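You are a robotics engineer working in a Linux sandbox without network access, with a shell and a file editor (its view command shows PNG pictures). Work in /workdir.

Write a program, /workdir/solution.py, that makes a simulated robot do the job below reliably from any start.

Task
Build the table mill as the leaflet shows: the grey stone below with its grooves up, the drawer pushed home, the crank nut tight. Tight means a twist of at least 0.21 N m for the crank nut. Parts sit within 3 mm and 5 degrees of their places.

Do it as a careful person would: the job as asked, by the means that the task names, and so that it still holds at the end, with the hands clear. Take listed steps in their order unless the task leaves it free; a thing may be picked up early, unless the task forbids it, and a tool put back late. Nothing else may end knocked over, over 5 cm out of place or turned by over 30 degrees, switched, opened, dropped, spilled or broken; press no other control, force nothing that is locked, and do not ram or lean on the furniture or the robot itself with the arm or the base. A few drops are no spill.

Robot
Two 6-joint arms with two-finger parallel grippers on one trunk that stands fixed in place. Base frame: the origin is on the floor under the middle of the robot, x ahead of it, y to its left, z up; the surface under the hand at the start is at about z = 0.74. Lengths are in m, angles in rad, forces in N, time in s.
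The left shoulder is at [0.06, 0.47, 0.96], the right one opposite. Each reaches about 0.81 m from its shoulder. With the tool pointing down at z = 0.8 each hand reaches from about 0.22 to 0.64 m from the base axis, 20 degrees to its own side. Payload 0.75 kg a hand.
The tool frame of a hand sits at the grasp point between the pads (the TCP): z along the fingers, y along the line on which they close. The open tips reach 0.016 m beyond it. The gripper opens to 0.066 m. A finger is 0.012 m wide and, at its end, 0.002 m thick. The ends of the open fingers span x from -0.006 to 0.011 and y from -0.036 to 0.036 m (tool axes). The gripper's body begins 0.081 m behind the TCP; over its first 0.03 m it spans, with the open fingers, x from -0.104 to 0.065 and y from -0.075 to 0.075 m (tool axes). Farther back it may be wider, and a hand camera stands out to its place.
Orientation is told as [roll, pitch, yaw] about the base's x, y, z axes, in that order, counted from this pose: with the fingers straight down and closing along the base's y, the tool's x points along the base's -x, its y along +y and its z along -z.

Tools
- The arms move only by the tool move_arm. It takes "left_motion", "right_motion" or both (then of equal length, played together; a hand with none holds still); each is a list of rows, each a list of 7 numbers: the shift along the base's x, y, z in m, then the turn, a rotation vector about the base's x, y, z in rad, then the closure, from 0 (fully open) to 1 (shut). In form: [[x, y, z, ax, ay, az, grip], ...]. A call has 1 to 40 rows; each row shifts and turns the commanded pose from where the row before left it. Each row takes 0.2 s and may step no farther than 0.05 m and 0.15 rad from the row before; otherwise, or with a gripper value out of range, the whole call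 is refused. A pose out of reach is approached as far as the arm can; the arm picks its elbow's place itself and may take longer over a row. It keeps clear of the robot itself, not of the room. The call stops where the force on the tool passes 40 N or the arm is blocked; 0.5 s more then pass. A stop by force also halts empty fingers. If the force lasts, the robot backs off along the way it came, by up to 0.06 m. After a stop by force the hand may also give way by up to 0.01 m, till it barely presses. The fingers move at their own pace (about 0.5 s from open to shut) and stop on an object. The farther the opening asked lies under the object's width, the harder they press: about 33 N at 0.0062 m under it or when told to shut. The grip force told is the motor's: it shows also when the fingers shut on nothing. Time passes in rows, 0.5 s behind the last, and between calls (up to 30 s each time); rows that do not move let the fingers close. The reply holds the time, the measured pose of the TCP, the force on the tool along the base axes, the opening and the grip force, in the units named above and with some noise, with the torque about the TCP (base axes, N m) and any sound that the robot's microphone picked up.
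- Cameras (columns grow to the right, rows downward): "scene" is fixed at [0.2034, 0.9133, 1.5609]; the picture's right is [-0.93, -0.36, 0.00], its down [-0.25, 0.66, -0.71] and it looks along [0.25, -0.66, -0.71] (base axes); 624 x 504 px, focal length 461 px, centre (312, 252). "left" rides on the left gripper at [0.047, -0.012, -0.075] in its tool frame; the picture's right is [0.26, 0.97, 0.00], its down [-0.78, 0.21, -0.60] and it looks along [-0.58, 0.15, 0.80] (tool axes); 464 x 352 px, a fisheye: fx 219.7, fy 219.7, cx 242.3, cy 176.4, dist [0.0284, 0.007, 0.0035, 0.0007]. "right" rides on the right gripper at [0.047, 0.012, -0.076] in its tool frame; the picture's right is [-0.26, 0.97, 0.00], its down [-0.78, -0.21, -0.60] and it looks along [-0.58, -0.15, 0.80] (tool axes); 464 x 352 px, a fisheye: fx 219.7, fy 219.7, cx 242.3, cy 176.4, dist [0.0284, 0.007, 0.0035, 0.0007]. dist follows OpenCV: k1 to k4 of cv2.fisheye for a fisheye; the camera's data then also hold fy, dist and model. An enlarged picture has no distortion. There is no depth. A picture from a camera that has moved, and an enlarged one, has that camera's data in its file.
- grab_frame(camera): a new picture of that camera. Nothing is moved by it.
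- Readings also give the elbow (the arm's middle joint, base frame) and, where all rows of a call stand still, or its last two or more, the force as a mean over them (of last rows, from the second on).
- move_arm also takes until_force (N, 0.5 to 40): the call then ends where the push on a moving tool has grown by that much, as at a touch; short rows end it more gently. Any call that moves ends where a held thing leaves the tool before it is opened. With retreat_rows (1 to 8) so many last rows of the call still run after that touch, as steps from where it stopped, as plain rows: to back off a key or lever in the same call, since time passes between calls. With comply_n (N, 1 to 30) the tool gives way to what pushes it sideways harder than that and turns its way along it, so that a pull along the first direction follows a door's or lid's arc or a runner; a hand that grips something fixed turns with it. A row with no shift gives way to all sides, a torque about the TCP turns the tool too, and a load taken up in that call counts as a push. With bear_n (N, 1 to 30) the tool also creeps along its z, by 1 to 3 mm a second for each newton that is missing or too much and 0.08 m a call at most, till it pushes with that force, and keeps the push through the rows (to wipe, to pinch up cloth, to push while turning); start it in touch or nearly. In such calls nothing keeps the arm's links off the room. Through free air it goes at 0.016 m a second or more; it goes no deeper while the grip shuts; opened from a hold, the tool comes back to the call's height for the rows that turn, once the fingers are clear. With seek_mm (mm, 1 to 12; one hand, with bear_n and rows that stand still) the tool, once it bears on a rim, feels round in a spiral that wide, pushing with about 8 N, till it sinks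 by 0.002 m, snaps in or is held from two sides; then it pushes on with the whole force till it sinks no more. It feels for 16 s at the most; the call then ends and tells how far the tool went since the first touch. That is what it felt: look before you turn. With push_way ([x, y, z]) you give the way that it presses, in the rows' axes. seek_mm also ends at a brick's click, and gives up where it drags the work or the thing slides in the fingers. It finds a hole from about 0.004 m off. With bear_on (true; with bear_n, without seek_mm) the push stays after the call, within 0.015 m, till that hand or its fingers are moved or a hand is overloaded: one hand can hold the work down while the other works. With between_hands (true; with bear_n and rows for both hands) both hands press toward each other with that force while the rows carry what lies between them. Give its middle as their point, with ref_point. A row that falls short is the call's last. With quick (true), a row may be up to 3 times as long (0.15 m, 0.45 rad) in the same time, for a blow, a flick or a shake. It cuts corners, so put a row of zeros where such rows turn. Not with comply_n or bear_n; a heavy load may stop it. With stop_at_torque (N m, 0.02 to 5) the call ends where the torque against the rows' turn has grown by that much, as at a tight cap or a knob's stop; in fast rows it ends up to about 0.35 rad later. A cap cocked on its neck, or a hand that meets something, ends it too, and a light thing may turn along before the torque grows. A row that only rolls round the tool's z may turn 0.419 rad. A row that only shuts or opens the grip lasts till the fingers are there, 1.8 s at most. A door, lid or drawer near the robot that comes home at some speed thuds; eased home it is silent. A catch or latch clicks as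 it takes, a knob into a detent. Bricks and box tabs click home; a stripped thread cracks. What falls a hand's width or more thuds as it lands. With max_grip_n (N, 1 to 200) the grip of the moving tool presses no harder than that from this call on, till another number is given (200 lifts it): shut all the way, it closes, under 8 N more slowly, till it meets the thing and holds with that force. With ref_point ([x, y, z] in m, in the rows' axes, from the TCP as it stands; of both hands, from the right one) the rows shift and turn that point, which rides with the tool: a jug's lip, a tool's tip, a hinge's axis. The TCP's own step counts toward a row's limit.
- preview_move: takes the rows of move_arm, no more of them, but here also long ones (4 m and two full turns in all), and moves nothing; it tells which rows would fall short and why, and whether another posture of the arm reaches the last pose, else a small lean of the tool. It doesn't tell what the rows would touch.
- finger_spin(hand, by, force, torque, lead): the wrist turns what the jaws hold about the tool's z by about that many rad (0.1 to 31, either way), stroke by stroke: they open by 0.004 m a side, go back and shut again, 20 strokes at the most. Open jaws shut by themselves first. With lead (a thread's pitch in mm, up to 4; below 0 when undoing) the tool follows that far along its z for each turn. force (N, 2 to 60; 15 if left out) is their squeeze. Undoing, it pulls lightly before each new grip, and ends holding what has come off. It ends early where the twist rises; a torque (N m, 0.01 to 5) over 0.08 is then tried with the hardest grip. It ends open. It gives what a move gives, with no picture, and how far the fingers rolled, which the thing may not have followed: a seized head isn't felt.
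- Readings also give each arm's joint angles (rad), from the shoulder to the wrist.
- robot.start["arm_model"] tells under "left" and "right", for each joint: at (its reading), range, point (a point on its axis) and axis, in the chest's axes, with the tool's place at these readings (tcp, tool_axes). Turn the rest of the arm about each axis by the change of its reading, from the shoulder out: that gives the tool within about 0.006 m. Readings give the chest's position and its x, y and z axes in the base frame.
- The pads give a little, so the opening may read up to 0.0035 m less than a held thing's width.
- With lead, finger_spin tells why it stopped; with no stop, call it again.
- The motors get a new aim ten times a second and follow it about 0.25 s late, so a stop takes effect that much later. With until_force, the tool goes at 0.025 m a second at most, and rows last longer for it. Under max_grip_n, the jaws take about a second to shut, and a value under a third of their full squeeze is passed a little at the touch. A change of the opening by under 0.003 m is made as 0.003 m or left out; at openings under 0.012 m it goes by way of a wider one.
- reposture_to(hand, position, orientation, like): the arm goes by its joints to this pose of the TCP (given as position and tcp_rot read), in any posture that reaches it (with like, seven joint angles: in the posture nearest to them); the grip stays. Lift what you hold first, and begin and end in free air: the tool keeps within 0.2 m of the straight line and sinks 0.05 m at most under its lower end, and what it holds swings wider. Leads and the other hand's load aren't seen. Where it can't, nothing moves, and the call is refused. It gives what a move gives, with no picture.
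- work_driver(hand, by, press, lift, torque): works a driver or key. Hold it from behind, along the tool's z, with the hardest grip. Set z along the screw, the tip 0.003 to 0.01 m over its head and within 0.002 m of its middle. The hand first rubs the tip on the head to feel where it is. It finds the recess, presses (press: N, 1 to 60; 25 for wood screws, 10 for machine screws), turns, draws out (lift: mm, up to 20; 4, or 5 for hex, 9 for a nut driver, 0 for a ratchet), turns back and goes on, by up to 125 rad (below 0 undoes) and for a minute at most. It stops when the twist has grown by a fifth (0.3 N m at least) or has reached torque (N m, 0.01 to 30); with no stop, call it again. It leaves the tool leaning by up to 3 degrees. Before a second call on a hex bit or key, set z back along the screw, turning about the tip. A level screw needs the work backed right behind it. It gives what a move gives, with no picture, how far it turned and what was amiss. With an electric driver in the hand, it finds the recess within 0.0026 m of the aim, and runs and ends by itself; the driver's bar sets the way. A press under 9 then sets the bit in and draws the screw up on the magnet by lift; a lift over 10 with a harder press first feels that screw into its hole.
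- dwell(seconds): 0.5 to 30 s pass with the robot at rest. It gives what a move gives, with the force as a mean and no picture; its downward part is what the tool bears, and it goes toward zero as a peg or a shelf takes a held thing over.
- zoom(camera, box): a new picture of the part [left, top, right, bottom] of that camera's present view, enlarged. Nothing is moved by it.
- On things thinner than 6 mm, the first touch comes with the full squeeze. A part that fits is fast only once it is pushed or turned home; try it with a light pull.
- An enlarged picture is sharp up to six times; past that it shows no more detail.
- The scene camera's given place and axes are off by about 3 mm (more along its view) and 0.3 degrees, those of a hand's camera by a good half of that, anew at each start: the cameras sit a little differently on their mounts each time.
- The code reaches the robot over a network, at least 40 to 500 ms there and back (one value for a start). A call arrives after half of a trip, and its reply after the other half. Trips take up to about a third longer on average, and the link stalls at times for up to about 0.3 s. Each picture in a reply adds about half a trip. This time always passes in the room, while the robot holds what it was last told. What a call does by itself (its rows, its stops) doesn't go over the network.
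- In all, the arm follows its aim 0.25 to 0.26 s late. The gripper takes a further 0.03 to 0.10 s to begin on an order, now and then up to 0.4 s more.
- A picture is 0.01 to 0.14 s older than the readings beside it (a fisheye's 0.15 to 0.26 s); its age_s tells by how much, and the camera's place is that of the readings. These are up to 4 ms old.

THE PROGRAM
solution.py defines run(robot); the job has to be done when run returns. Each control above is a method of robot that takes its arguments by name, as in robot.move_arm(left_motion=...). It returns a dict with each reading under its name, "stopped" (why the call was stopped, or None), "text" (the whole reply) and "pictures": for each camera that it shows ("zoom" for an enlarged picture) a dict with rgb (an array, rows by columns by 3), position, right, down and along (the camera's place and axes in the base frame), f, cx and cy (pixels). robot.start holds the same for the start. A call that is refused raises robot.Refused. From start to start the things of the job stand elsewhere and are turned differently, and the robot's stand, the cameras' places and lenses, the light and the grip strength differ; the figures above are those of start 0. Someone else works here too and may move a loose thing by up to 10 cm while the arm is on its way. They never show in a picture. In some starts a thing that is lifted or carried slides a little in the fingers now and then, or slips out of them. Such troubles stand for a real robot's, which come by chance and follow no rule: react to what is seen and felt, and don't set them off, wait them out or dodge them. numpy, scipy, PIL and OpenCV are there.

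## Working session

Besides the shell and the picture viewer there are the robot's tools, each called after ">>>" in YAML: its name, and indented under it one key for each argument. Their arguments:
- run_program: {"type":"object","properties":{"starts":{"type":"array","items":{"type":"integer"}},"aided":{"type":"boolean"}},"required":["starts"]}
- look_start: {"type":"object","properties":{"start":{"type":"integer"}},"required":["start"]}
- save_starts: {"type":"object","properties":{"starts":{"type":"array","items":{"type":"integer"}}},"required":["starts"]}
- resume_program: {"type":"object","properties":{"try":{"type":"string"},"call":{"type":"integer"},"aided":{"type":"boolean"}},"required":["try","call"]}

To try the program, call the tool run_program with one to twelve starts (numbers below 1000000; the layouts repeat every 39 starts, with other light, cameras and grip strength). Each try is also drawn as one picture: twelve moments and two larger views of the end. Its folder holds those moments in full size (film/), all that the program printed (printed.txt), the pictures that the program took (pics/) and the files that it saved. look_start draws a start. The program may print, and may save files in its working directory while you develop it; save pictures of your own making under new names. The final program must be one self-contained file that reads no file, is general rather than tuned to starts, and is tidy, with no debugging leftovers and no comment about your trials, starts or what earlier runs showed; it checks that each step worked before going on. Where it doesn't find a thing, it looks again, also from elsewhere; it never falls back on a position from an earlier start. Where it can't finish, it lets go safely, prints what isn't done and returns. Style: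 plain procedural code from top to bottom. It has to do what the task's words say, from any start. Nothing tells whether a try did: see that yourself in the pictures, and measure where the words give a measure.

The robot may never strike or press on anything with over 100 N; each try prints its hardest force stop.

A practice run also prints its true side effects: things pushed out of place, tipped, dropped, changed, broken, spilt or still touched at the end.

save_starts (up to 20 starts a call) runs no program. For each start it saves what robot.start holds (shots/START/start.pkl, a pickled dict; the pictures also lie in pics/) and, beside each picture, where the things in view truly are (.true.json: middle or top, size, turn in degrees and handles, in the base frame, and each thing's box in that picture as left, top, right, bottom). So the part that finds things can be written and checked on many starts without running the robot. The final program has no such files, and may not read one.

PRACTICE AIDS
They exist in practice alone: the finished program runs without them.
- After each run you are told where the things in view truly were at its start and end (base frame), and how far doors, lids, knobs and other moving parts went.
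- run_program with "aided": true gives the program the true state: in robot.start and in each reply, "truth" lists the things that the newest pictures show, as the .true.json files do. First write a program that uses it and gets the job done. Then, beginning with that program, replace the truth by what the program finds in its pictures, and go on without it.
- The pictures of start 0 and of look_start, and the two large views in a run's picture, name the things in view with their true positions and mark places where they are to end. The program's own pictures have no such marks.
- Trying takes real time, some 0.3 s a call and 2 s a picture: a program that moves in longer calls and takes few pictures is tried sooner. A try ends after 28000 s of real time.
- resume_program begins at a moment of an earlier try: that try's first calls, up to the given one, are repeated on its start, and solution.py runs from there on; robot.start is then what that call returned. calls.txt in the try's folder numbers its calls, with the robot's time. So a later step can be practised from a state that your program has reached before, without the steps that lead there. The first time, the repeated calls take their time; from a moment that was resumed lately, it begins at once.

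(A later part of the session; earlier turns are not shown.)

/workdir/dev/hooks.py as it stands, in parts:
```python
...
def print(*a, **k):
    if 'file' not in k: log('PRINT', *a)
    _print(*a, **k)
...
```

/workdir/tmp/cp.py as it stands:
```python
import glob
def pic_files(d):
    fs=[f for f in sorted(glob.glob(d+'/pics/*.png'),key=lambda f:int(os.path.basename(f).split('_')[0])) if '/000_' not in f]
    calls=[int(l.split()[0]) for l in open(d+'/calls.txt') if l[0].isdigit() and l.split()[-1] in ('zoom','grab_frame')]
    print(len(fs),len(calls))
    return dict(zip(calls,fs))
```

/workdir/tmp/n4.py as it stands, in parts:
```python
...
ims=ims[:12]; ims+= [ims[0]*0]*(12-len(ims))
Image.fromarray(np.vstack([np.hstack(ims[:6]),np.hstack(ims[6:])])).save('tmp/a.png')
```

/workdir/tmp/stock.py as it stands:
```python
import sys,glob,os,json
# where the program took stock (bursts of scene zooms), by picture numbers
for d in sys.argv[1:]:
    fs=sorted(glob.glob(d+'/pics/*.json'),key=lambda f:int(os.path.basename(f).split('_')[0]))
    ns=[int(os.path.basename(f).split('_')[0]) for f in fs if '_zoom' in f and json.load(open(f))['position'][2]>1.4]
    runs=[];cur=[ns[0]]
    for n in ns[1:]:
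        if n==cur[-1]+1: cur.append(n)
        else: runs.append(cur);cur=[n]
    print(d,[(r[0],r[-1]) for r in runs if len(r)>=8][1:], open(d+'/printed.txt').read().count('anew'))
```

```bash
cd /workdir; for s in 226 233; do echo == $s; ls runs/061_start$s runs/061_start$s/film; awk '{printf "%s:%s:%s ", $1,$2,substr($4,1,1)}' runs/061_start$s/calls.txt | cut -c1-200; echo; python3 tmp/stock.py runs/061_start$s; done; cat src/40_arm.py
```

```text
== 226
runs/061_start226:
calls.txt
film
film.png
pics
printed.txt
solution.py

runs/061_start226/film:
00_0s.png
01_43s.png
02_78s.png
03_159s.png
04_240s.png
05_301s.png
06_379s.png
07_471s.png
08_580s.png
09_805s.png
10_1000s.png
11_1192s.png
1:5.2:m 2:10.4:m 3:10.5:g 4:12.3:z 5:12.5:z 6:12.7:z 7:12.8:z 8:13.0:z 9:13.1:z 10:13.3:z 11:13.4:z 12:42.9:m 13:43.0:g 14:47.1:m 15:47.2:g 16:52.0:m 17:52.1:g 18:55.0:m 19:55.1:g 20:57.5:m 21:57.6:g 

runs/061_start226 [(341, 351), (389, 401), (415, 427), (485, 495), (552, 564), (619, 631), (685, 697), (752, 762)] 9
== 233
runs/061_start233:
calls.txt
film
film.png
pics
printed.txt
solution.py

runs/061_start233/film:
00_0s.png
01_43s.png
02_73s.png
03_100s.png
04_130s.png
05_175s.png
06_221s.png
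07_280s.png
08_358s.png
09_419s.png
10_518s.png
11_638s.png
1:5.3:m 2:13.9:m 3:15.8:m 4:15.9:g 5:17.6:z 6:17.8:z 7:18.0:z 8:18.2:z 9:18.4:z 10:18.6:z 11:18.8:z 12:19.0:z 13:43.5:m 14:43.6:g 15:47.8:m 16:47.9:g 17:52.9:m 18:53.0:g 19:56.0:m 20:56.1:g 21:58.6:m 

runs/061_start233 [(442, 453), (458, 468), (475, 486), (491, 502), (507, 518), (524, 535), (540, 551)] 9


# ---------------------------------------------------------------- the arms

UPPER_ARM, FOREARM, HAND_LENGTH, ELBOW_BEND = 0.3058, 0.3000, 0.1997, 0.1960
LEAST_BEND = 0.27
FULL_OPENING = 0.066
TOOL_DOWN = np.diag([-1.0, 1.0, -1.0])
OTHER = dict(left='right', right='left')
JOINT_ENDS = np.array([[-3.0, -1.78, 0.45, -3.0, 0.03, -3.0], [3.0, 1.21, 3.05, 3.0, 2.18, 3.0]])
FRICTION = np.array([3.8, 11.0, 5.0, 2.5, 1.8, 3.0]) * 1e-3    # how far a joint trails its aim, rad
DROOP = np.array([[0, 48, 0, 0, 0, 0], [0, 20, 38, 54, 54, 0]]) * 1e-3    # per lever of elbow and of hand, rad / m
SPRING = 450                                                   # of the tool, up and down, N / m
PACE = 0.005                                                   # a row's step near things, m

# What separates the true tool from its reading: six joint offsets, a shift of the arm, a shift of the tool, and a
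# remainder (shift, turn) that holds only near the present posture.
ERROR_SPREAD = np.r_[0.010, 0.015, 0.015, [0.04] * 3, [0.008] * 3, [0.002] * 3, [0.0009] * 3, [0.003] * 3]

ARM = {}       # hand -> what is known of that arm
PLACE = {}     # name of a thing -> its pose
RIG = {}       # the robot, the scene camera, and how far the job has got


class Setback(Exception):
    """A step did not go as meant, and has to be planned anew."""


class Slip(Setback):
    """The fingers lost what they gripped."""


def pointing(az, tilt, roll):
    """The tool's axes with its fingers tilted from straight down toward that heading, and rolled; in degrees."""
    return rot_z(az * DEG) @ rot_y(-tilt * DEG) @ TOOL_DOWN @ rot_z(roll * DEG)


def chain(hand, q):
    """The tool's pose, and the joints' places and axes, at joint angles q."""
    shoulder = ARM[hand]['shoulder']
    waist = rot_z(q[0])
    elbow = shoulder + waist @ rot_y(q[1] + ELBOW_BEND)[:, 2] * UPPER_ARM
    forearm = waist @ rot_y(q[1] + q[2])
    wrist = elbow + forearm[:, 2] * FOREARM
    rolled = forearm @ rot_z(q[3])
    R = rolled @ rot_y(q[4]) @ rot_z(q[5])
    return (pose(wrist + R[:, 2] * HAND_LENGTH, R), np.array([shoulder, shoulder, elbow, wrist, wrist, wrist]),
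            np.array([UP, waist[:, 1], waist[:, 1], forearm[:, 2], rolled[:, 1], R[:, 2]]))


def solve(hand, p, R, least_bend=0.0):
    """Joint angles for (arrays of) tool positions and orientations; out of reach, the arm is stretched that far."""
    w = p - R[..., 2] * HAND_LENGTH - ARM[hand]['shoulder']
    waist = np.arctan2(w[..., 1], w[..., 0])
    cosine = ((w * w).sum(-1) - UPPER_ARM ** 2 - FOREARM ** 2) / (2 * UPPER_ARM * FOREARM)
    elbow = np.arccos(np.clip(cosine, -1, np.cos(least_bend)))
    upper = (np.arctan2(np.hypot(w[..., 0], w[..., 1]), w[..., 2])
             - np.arctan2(FOREARM * np.sin(elbow), UPPER_ARM + FOREARM * np.cos(elbow)))
    c, s = np.cos(waist)[..., None], np.sin(waist)[..., None]
    out, y = c * R[..., 0, :] + s * R[..., 1, :], c * R[..., 1, :] - s * R[..., 0, :]
    c, s = np.cos(upper + elbow)[..., None], np.sin(upper + elbow)[..., None]
    x, z = c * out - s * R[..., 2, :], s * out + c * R[..., 2, :]
    return np.stack([waist, upper - ELBOW_BEND, elbow + ELBOW_BEND, np.arctan2(y[..., 2], x[..., 2]),
                     np.arccos(np.clip(z[..., 2], -1, 1)), np.arctan2(z[..., 1], -z[..., 0])], -1)


def jacobian(hand, q, point):
    _, places, axes = chain(hand, q)
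    return np.c_[np.cross(axes, point - places), axes].T


def droop(hand, q):
    """How far the joints give way under the arm's own weight."""
    T, places, axes = chain(hand, q)
    weights = np.array([places[2], apply(T, -HAND_LENGTH / 2 * UP)])
    return (DROOP * np.cross(axes, weights[:, None] - places)[..., 2]).sum(0)


def tool_pose(hand, q=None):
    """Where the tool truly is when the joints read q."""
    error = ARM[hand]['error']
    T = chain(hand, (ARM[hand]['q'] if q is None else q) + error[:6])[0]
    return pose(T[:3, 3] + error[6:9] + T[:3, :3] @ error[9:12] + error[12:15], rot(error[15:]) @ T[:3, :3])


def joints_for(hand, T):
    """What the joints read when the tool is truly at T (one pose or an array of them)."""
    error = ARM[hand]['error']
    R = rot(-error[15:]) @ T[..., :3, :3]
    return solve(hand, T[..., :3, 3] - error[6:9] - R @ error[9:12] - error[12:15], R) - error[:6]


def hand_bodies(T, width, camera=True):
    fingers = [(m, T @ pose([0, side * width / 2, 0])) for side in (1, -1) for m in FINGER[side]]
    return fingers + [(PALM, T)] + [(CAMERA_MOUNT, T)] * camera


def link_bodies(hand, q):
    q = q + ARM[hand]['error'][:6]
    shoulder, elbow = chain(hand, q)[1][1:3] + ARM[hand]['error'][6:9]
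    return [(UPPER_LINK, pose(shoulder, rot_z(q[0]) @ rot_y(q[1]))),
            (FORE_LINK, pose(elbow, rot_z(q[0]) @ rot_y(q[1] + q[2])))]


def arm_bodies(hand, q=None):
    q = ARM[hand]['q'] if q is None else q
    return hand_bodies(tool_pose(hand, q), ARM[hand]['width']) + link_bodies(hand, q)


def carry_along(hand):
    if ARM[hand]['held']:
        PLACE[ARM[hand]['held']] = tool_pose(hand) @ ARM[hand]['in_hand']


def take_reading(hand, T):
    """Notes the tool's read pose. The error's remainder fades with the way that the arm has gone."""
    arm = ARM[hand]
    q = solve(hand, T[:3, 3], T[:3, :3])
    way = norm(q - arm['q'])
    keep = np.r_[np.ones(12), np.full(6, np.exp(-way / 0.7 - min(10 * way, 0.06)))]
    arm['error'] = arm['error'] * keep
    arm['doubt'] = arm['doubt'] * np.outer(keep, keep) + np.diag((1 - keep ** 2) * ERROR_SPREAD ** 2)
    arm['q'] = q
    carry_along(hand)


def read_pose(reply, hand):
    turn = Rotation.from_euler('xyz', reply[hand + '_tcp_rot']).as_matrix()
    return pose(reply[hand + '_position'], turn @ TOOL_DOWN)


def note(reply):
    for hand, arm in ARM.items():
        take_reading(hand, read_pose(reply, hand))
        arm['width'] = reply[hand + '_width']
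        force = reply.get(hand + '_mean force', reply[hand + '_wrist_force'])
        arm['wrench'] = np.r_[force, reply[hand + '_ft_torque']]


def connect(robot):
    RIG.update(robot=robot, scene=picture(robot.start['pictures']['scene']), mounted=[], tight=False, lost={},
               friction=[], whim=0.0)
    for hand in OTHER:
        T = read_pose(robot.start, hand)
        lens = picture(robot.start['pictures'][hand])
        ARM[hand] = dict(shoulder=np.add(robot.start['chest position'], robot.start['arm_model'][hand]['point'][1]),
                         error=np.zeros(18), doubt=np.diag(ERROR_SPREAD ** 2), slack=np.zeros(6), grip=0.0, held=None,
                         lens=lens, told_mount=inv(T) @ lens['T'], mount=inv(T) @ lens['T'])
        ARM[hand]['q'] = ARM[hand]['aim'] = solve(hand, T[:3, 3], T[:3, :3])
    note(robot.start)


# ---------------------------------------------------------------- moving

def stretch(hand, a, b):
    """About how far any point of the hand goes between two postures."""
    way = difference(chain(hand, a)[0], chain(hand, b)[0])
    return max(norm(way[:3]) + 0.12 * norm(way[3:]), 0.12 * np.abs(a - b).max())


def send(hand, aims, rest=0, **options):
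    """Leads the motors' aim through these joint angles. Returns why the arm stopped early, if it did."""
    arm = ARM[hand]
    before = chain(hand, arm['aim'])[0]
    rows = []
    for aim in aims:
        T = chain(hand, aim)[0]
        aim = np.clip(solve(hand, T[:3, 3], T[:3, :3], LEAST_BEND) if aim[2] < 0.5 else aim, *JOINT_ENDS)
        T = chain(hand, aim)[0]
        step = difference(T, before)
        count = int(max(norm(step[:3]) / 0.049, norm(step[3:]) / 0.148)) + 1
        rows += [[*(step / count).tolist(), arm['grip']]] * count
        before, arm['aim'] = T, aim
    rows += [[0, 0, 0, 0, 0, 0, arm['grip']]] * rest
    for first in range(0, len(rows), 40):
        reply = RIG['robot'].move_arm(**{hand + '_motion': rows[first:first + 40]}, **options)
        note(reply)
        if reply['stopped'] or 'out of reach' in reply['text']:
            arm.update(aim=arm['q'], slack=np.zeros(6))
            return reply['stopped'] or 'is at the end of its reach'
    return None


def halt_if(hand, stopped):
    if stopped:
        raise (Slip if 'left the tool' in stopped else Setback)(f'the {hand} arm {stopped.split(";")[0]}')


def follow(hand, path, rest=0, **options):
    """Takes the joints through the path, allowing for their friction and droop."""
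    arm = ARM[hand]
    at, aim, aims = arm['q'], arm['aim'], []
    for q in path:
        step = q - at
        slack = np.clip(arm['slack'] + step * FRICTION / 0.0005, -FRICTION, FRICTION)
        aim = aim + step + slack - arm['slack'] + droop(hand, q) - droop(hand, at)
        aims.append(aim)
        at, arm['slack'] = q, slack
    halt_if(hand, send(hand, aims, rest, **options))


def set_opening(hand, width, **options):
    ARM[hand]['grip'] = float(np.clip(1 - width / FULL_OPENING, 0, 1))
    send(hand, [], 1, **options)


def relax(hand, joints=1):
    """Takes the motors' aim to where the tool, as it stands, presses no more. joints: which of them yield."""
    arm = ARM[hand]
    send(hand, [arm['aim'] + joints * (arm['q'] + arm['sag'] - arm['aim'])], 1)
    arm['slack'] = arm['slack'] * (1 - joints)


def within_reach(hand, T, point):
    """The pose T, tipped about this point of the tool if that is needed to keep the elbow bent."""
    centre, wrist = apply(T, [point, -HAND_LENGTH * UP])
    lever = np.cross(wrist - centre, unit(ARM[hand]['shoulder'] - wrist))
    for angle in np.arange(0, 0.25, 0.004):
        tipped = twist(np.r_[0, 0, 0, angle * unit(lever)], centre) @ T
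        if joints_for(hand, tipped)[2] > 0.56:
            break
    return tipped


def miss(hand, T, point=(0, 0, 0)):
    """Shift of a point of the tool, and turn, that are left to reach T."""
    return difference(T @ pose(point), tool_pose(hand) @ pose(point))


def nudge(hand, T, point=(0, 0, 0), askew=0.022):
    """One short move that takes a point of the tool to where it is at T. The arm makes small turns inexactly, so
    unless the tool is more askew than that, the aim is only shifted, by what does best against the friction."""
    arm, left = ARM[hand], miss(hand, T, point)
    q, aim, slack = arm['q'], arm['aim'], arm['slack']
    if norm(left[3:]) > askew:
        follow(hand, np.linspace(q, joints_for(hand, T), int(norm(left[:3]) / PACE) + 2)[1:], 1)
        return
    aimed = chain(hand, aim)[0]
    effect = jacobian(hand, q, apply(chain(hand, q)[0], point))
    cause = np.linalg.inv(jacobian(hand, aim, aimed[:3, 3]))[:, :3]
    rng = np.random.default_rng(0)
    bands = FRICTION * rng.uniform(0.8, 1.3, (24, 6))
    slacks = bands * np.clip(1.1 * slack / FRICTION + 0.2 * rng.normal(size=(24, 6)), -1, 1)
    shift = left[:3]
    for spread in (6, 3, 1.5, 0.7, 0.3):
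        shifts = shift + spread * MM * np.r_[np.zeros((1, 3)), rng.normal(size=(200, 3))]
        leads = slacks + (shifts @ cause.T)[:, None]
        misses = ((leads - np.clip(leads, -bands, bands)) @ effect.T - left) * [1, 1, 0.5, 0.02, 0.02, 0.02]
        shift = shifts[(misses ** 2).sum((1, 2)).argmin()]
    shares = np.linspace(0, 1, int(norm(left[:3]) / PACE) + 2)[1:, None]
    halt_if(hand, send(hand, [solve(hand, p, aimed[:3, :3]) for p in aimed[:3, 3] + shares * shift], 1))
    moved, asked = arm['q'] - q, arm['aim'] - aim
    arm['slack'] = np.where((moved * asked > 0) & (np.abs(moved) > 0.005), np.sign(moved) * FRICTION,
                            np.clip(slack + asked - moved, -FRICTION, FRICTION))


def settle(hand, T, within=1.0 * MM, point=(0, 0, 0), tries=6, askew=0.022):
    """Brings the tool to T, so that this point of it is right to within that much sideways."""
    for _ in range(tries):
        left = miss(hand, T, point)
        if norm(left[3:]) < askew and norm(left[:3] * [1, 1, 0.4]) < within:
            return
        nudge(hand, T, point, askew)


def slide(hand, T, stride=0.012, push=4.0, point=(0, 0, 0), askew=0.035):
    """Moves a point of the tool straight to where it is at T, stride by stride, unless something holds it back with
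    about that force. Returns how much of the way is left."""
    way = miss(hand, T, point)[:3]
    length, direction = norm(way), unit(way)
    done, behind = 0.0, 0.0
    for _ in range(int(length / stride) + 14):
        goal = min(done + stride, length)
        nudge(hand, shifted(T, (goal - length) * direction), point, askew)
        before, done = done, length - miss(hand, T, point)[:3] @ direction
        behind = behind + goal - done if done - before < 0.6 * (goal - before) else 0.0
        if done > length - 1.2 * MM or behind * SPRING > push:
            break
    return length - done
```

View /workdir/runs/061_start233/film.png

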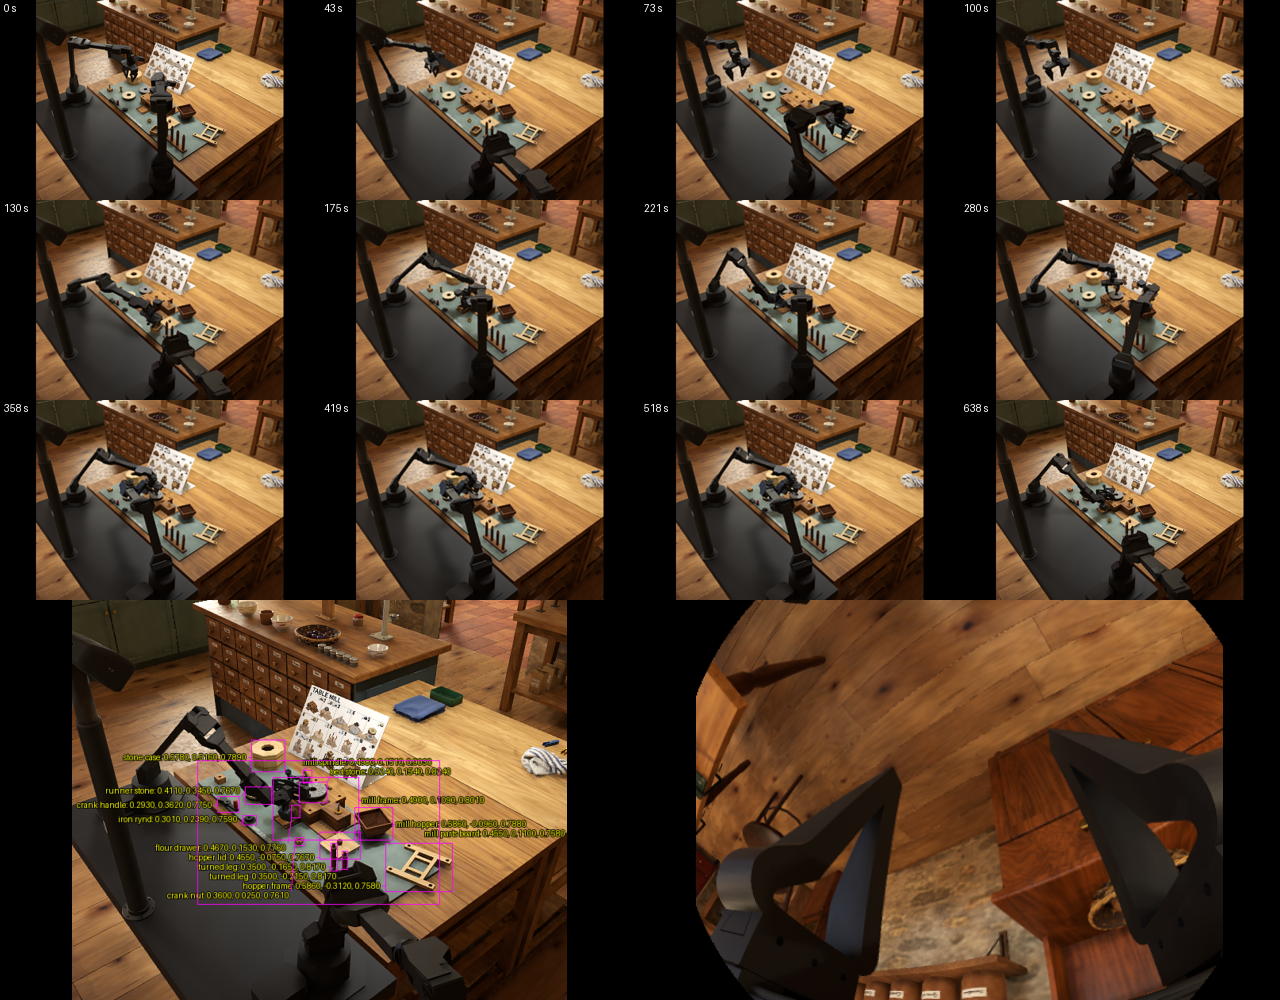

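View /workdir/runs/061_start226/film.png

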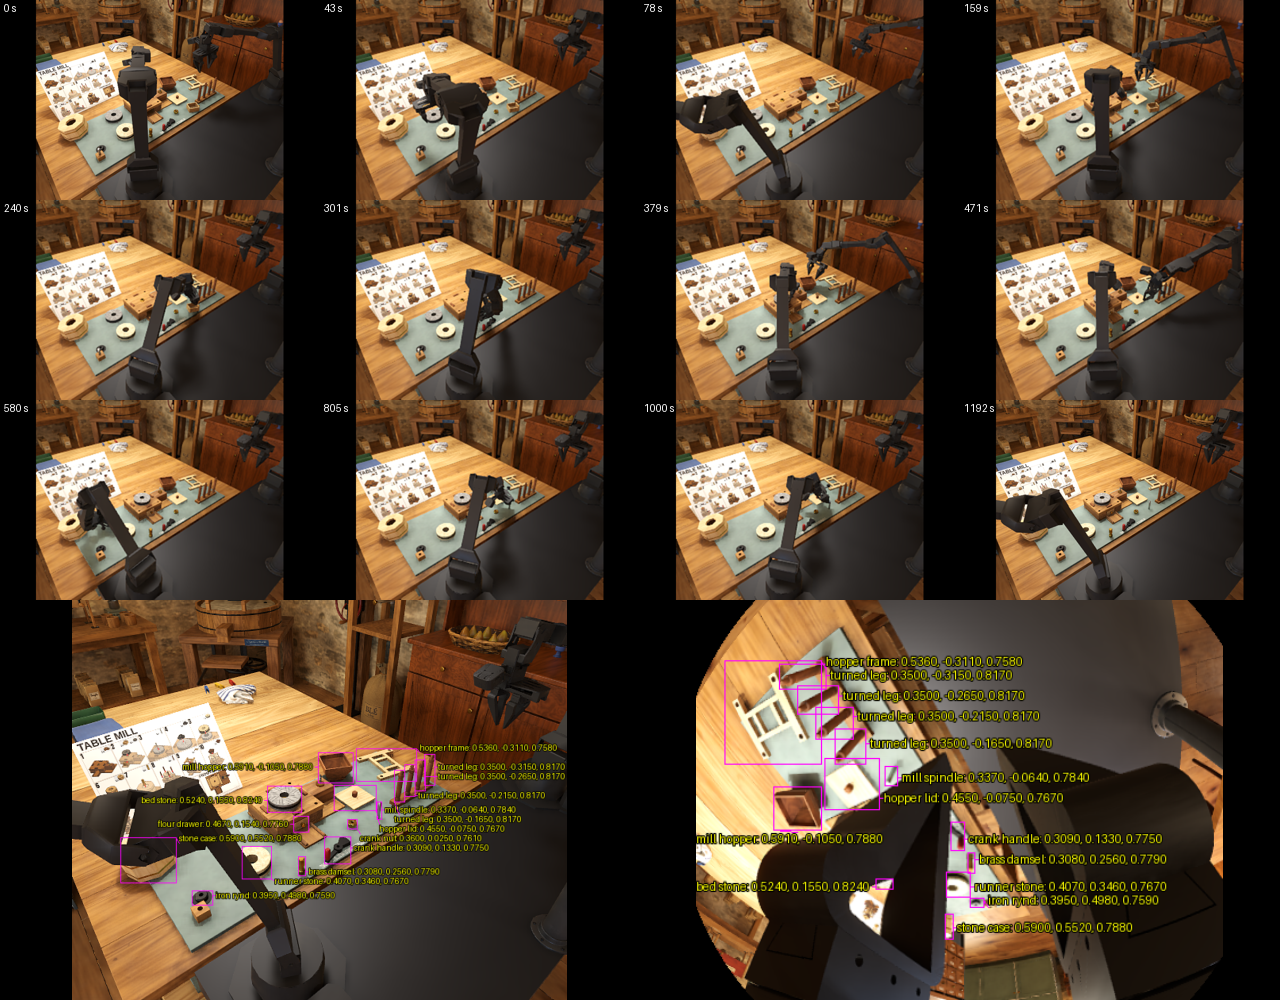

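```bash
cd /workdir && export OMP_NUM_THREADS=1 OPENBLAS_NUM_THREADS=1 && cat > tmp/v1.py <<'EOF'
import os,sys,glob,json,numpy as np,cv2
from PIL import Image
exec(open('/workdir/tmp/cp.py').read())
d=sys.argv[1]; a,b=map(int,sys.argv[2:4]); kinds=sys.argv[4].split(','); cols=int(sys.argv[5]) if len(sys.argv)>5 else 5
F=pic_files(d); T={int(l.split()[0]):l.split()[1] for l in open(d+'/calls.txt') if l[0].isdigit()}
ims=[]
for n,f in F.items():
    k=f.split('_')[-1][:-4]
    if a<=n<=b and k in kinds:
        im=np.array(Image.open(f).convert('RGB')); im=(255*(im/255)**0.75).astype(np.uint8)
        if k in('left','right'): im=im[::-1,::-1]
        w=1900//cols; im=np.ascontiguousarray(cv2.resize(im,(w,int(w*.76)),interpolation=cv2.INTER_AREA if im.shape[1]>w else cv2.INTER_CUBIC))
        cv2.putText(im,f'{n} {k} {T[n]}',(4,16),0,.55,(0,255,0),2); ims.append(im)
print(len(ims)); ims=ims[:cols*5]; ims+=[ims[0]*0]*(-len(ims)%cols)
Image.fromarray(np.vstack([np.hstack(ims[i:i+cols]) for i in range(0,len(ims),cols)])).save(sys.argv[6] if len(sys.argv)>6 else 'tmp/a.png')
EOF
python3 tmp/v1.py runs/061_start226 300 490 left,right 5 tmp/a.png; python3 tmp/v1.py runs/061_start233 195 445 left 6 tmp/b.png; for s in 226 233; do awk '{printf "%s:%s:%s ", $1,int($2),substr($4,1,1)}' runs/061_start$s/calls.txt | tr ' ' '\n' | awk -F: -v s=$s '(s==226 && $1>=295 && $1<=490) || (s==233 && $1>=195 && $1<=445)' | tr '\n' ' '; echo; echo; done
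```

```text
235 235
9
269 269
27
295:519:m 296:519:g 297:519:z 298:523:m 299:524:m 300:525:m 301:527:m 302:528:m 303:529:m 304:530:m 305:532:m 306:536:m 307:536:z 308:536:z 309:537:g 310:538:z 311:538:z 312:538:z 313:538:z 314:538:z 315:538:z 316:539:z 317:539:z 318:539:z 319:540:z 320:540:z 321:551:m 322:553:m 323:553:g 324:553:z 325:564:m 326:566:m 327:567:m 328:568:m 329:569:m 330:570:m 331:571:m 332:572:m 333:573:m 334:574:m 335:575:m 336:576:m 337:577:m 338:578:m 339:579:m 340:580:m 341:581:m 342:582:m 343:583:m 344:584:m 345:585:m 346:586:m 347:587:m 348:588:m 349:589:m 350:591:m 351:592:m 352:594:m 353:595:m 354:603:m 355:605:m 356:605:z 357:605:z 358:605:z 359:605:z 360:605:z 361:606:z 362:606:z 363:606:z 364:606:z 365:606:z 366:606:z 367:607:z 368:608:z 369:620:m 370:620:g 371:622:m 372:623:m 373:624:m 374:625:m 375:626:m 376:627:m 377:628:m 378:630:m 379:636:m 380:637:m 381:637:z 382:637:z 383:637:z 384:638:z 385:638:z 386:638:z 387:638:z 388:638:z 389:638:z 390:638:z 391:639:z 392:640:z 393:640:z 394:653:m 395:653:g 396:654:m 397:656:m 398:657:m 399:657:g 400:658:m 401:659:m 402:660:m 403:662:m 404:663:m 405:664:m 406:665:m 407:666:m 408:667:m 409:668:m 410:670:m 411:671:m 412:671:g 413:681:m 414:682:m 415:684:m 416:685:m 417:686:m 418:687:m 419:688:m 420:688:m 421:689:m 422:690:m 423:691:m 424:693:m 425:694:m 426:695:m 427:696:m 428:697:m 429:698:m 430:699:m 431:700:m 432:701:m 433:702:m 434:703:m 435:704:m 436:705:m 437:706:m 438:708:m 439:709:m 440:710:m 441:712:m 442:713:m 443:721:m 444:722:m 445:724:m 446:724:z 447:724:z 448:724:z 449:724:z 450:724:z 451:725:z 452:725:z 453:725:z 454:725:z 455:725:z 456:725:z 457:727:z 458:727:z 459:755:m 460:756:m 461:756:g 462:757:z 463:759:m 464:760:m 465:762:m 466:762:g 467:763:m 468:764:m 469:765:m 470:766:m 471:767:m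 472:768:m 473:769:m 474:771:m 475:772:m 476:774:m 477:775:m 478:775:g 479:775:z 480:779:m 481:780:m 482:781:m 483:783:m 484:784:m 485:785:m 486:786:m 487:787:m 488:788:m 489:789:m 490:790:m 

195:336:z 196:336:z 197:339:m 198:340:m 199:341:m 200:342:m 201:343:m 202:344:m 203:345:m 204:346:m 205:347:g 206:347:z 207:347:z 208:350:m 209:351:m 210:352:m 211:353:m 212:354:m 213:354:g 214:355:z 215:355:z 216:358:m 217:359:m 218:360:m 219:360:g 220:360:z 221:361:z 222:363:m 223:364:m 224:365:m 225:366:g 226:366:z 227:366:z 228:369:m 229:370:m 230:371:m 231:371:g 232:371:z 233:372:z 234:374:m 235:376:m 236:377:m 237:378:m 238:379:m 239:381:m 240:382:m 241:382:g 242:382:z 243:382:z 244:385:m 245:386:m 246:387:m 247:389:m 248:390:m 249:391:m 250:392:m 251:392:g 252:392:z 253:393:z 254:395:m 255:396:m 256:397:m 257:398:m 258:399:g 259:399:z 260:399:z 261:402:m 262:403:m 263:404:m 264:404:g 265:404:z 266:405:z 267:407:m 268:408:m 269:410:m 270:410:g 271:410:z 272:410:z 273:413:m 274:414:m 275:415:m 276:415:g 277:415:z 278:416:z 279:419:m 280:420:m 281:421:m 282:422:m 283:423:m 284:425:m 285:426:m 286:426:g 287:426:z 288:426:z 289:430:m 290:431:m 291:432:m 292:433:m 293:434:m 294:435:m 295:436:m 296:437:m 297:438:m 298:439:g 299:439:z 300:439:z 301:442:m 302:443:m 303:444:m 304:445:m 305:446:m 306:447:m 307:447:g 308:448:z 309:448:z 310:451:m 311:452:m 312:453:m 313:453:g 314:453:z 315:454:z 316:456:m 317:457:m 318:458:m 319:459:g 320:459:z 321:459:z 322:462:m 323:463:m 324:464:m 325:464:g 326:464:z 327:464:z 328:467:m 329:468:m 330:470:m 331:471:m 332:472:m 333:473:m 334:474:m 335:474:g 336:475:z 337:475:z 338:477:m 339:478:m 340:479:m 341:480:m 342:481:m 343:482:m 344:484:m 345:485:m 346:486:m 347:487:m 348:487:g 349:488:z 350:488:z 351:491:m 352:492:m 353:493:m 354:494:m 355:495:m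 356:496:g 357:496:z 358:496:z 359:499:m 360:500:m 361:501:m 362:502:m 363:503:m 364:504:m 365:505:m 366:507:m 367:508:m 368:508:g 369:508:z 370:509:z 371:511:m 372:513:m 373:514:m 374:515:m 375:517:m 376:518:m 377:518:g 378:518:z 379:519:z 380:523:m 381:524:m 382:525:m 383:525:g 384:525:z 385:526:z 386:531:m 387:532:m 388:533:m 389:535:m 390:536:m 391:537:m 392:538:m 393:539:m 394:539:g 395:542:m 396:544:m 397:545:m 398:546:m 399:555:m 400:562:m 401:562:z 402:562:z 403:562:g 404:563:z 405:565:z 406:565:z 407:565:z 408:565:z 409:566:z 410:566:z 411:566:z 412:566:z 413:566:z 414:567:z 415:567:z 416:570:m 417:570:z 418:570:z 419:571:g 420:571:z 421:573:z 422:573:z 423:574:z 424:574:z 425:574:z 426:574:z 427:574:z 428:575:z 429:575:z 430:576:z 431:576:z 432:579:m 433:580:z 434:580:z 435:580:g 436:580:z 437:583:z 438:583:z 439:583:z 440:583:z 441:584:z 442:584:z 443:584:z 444:584:z 445:584:z 
```

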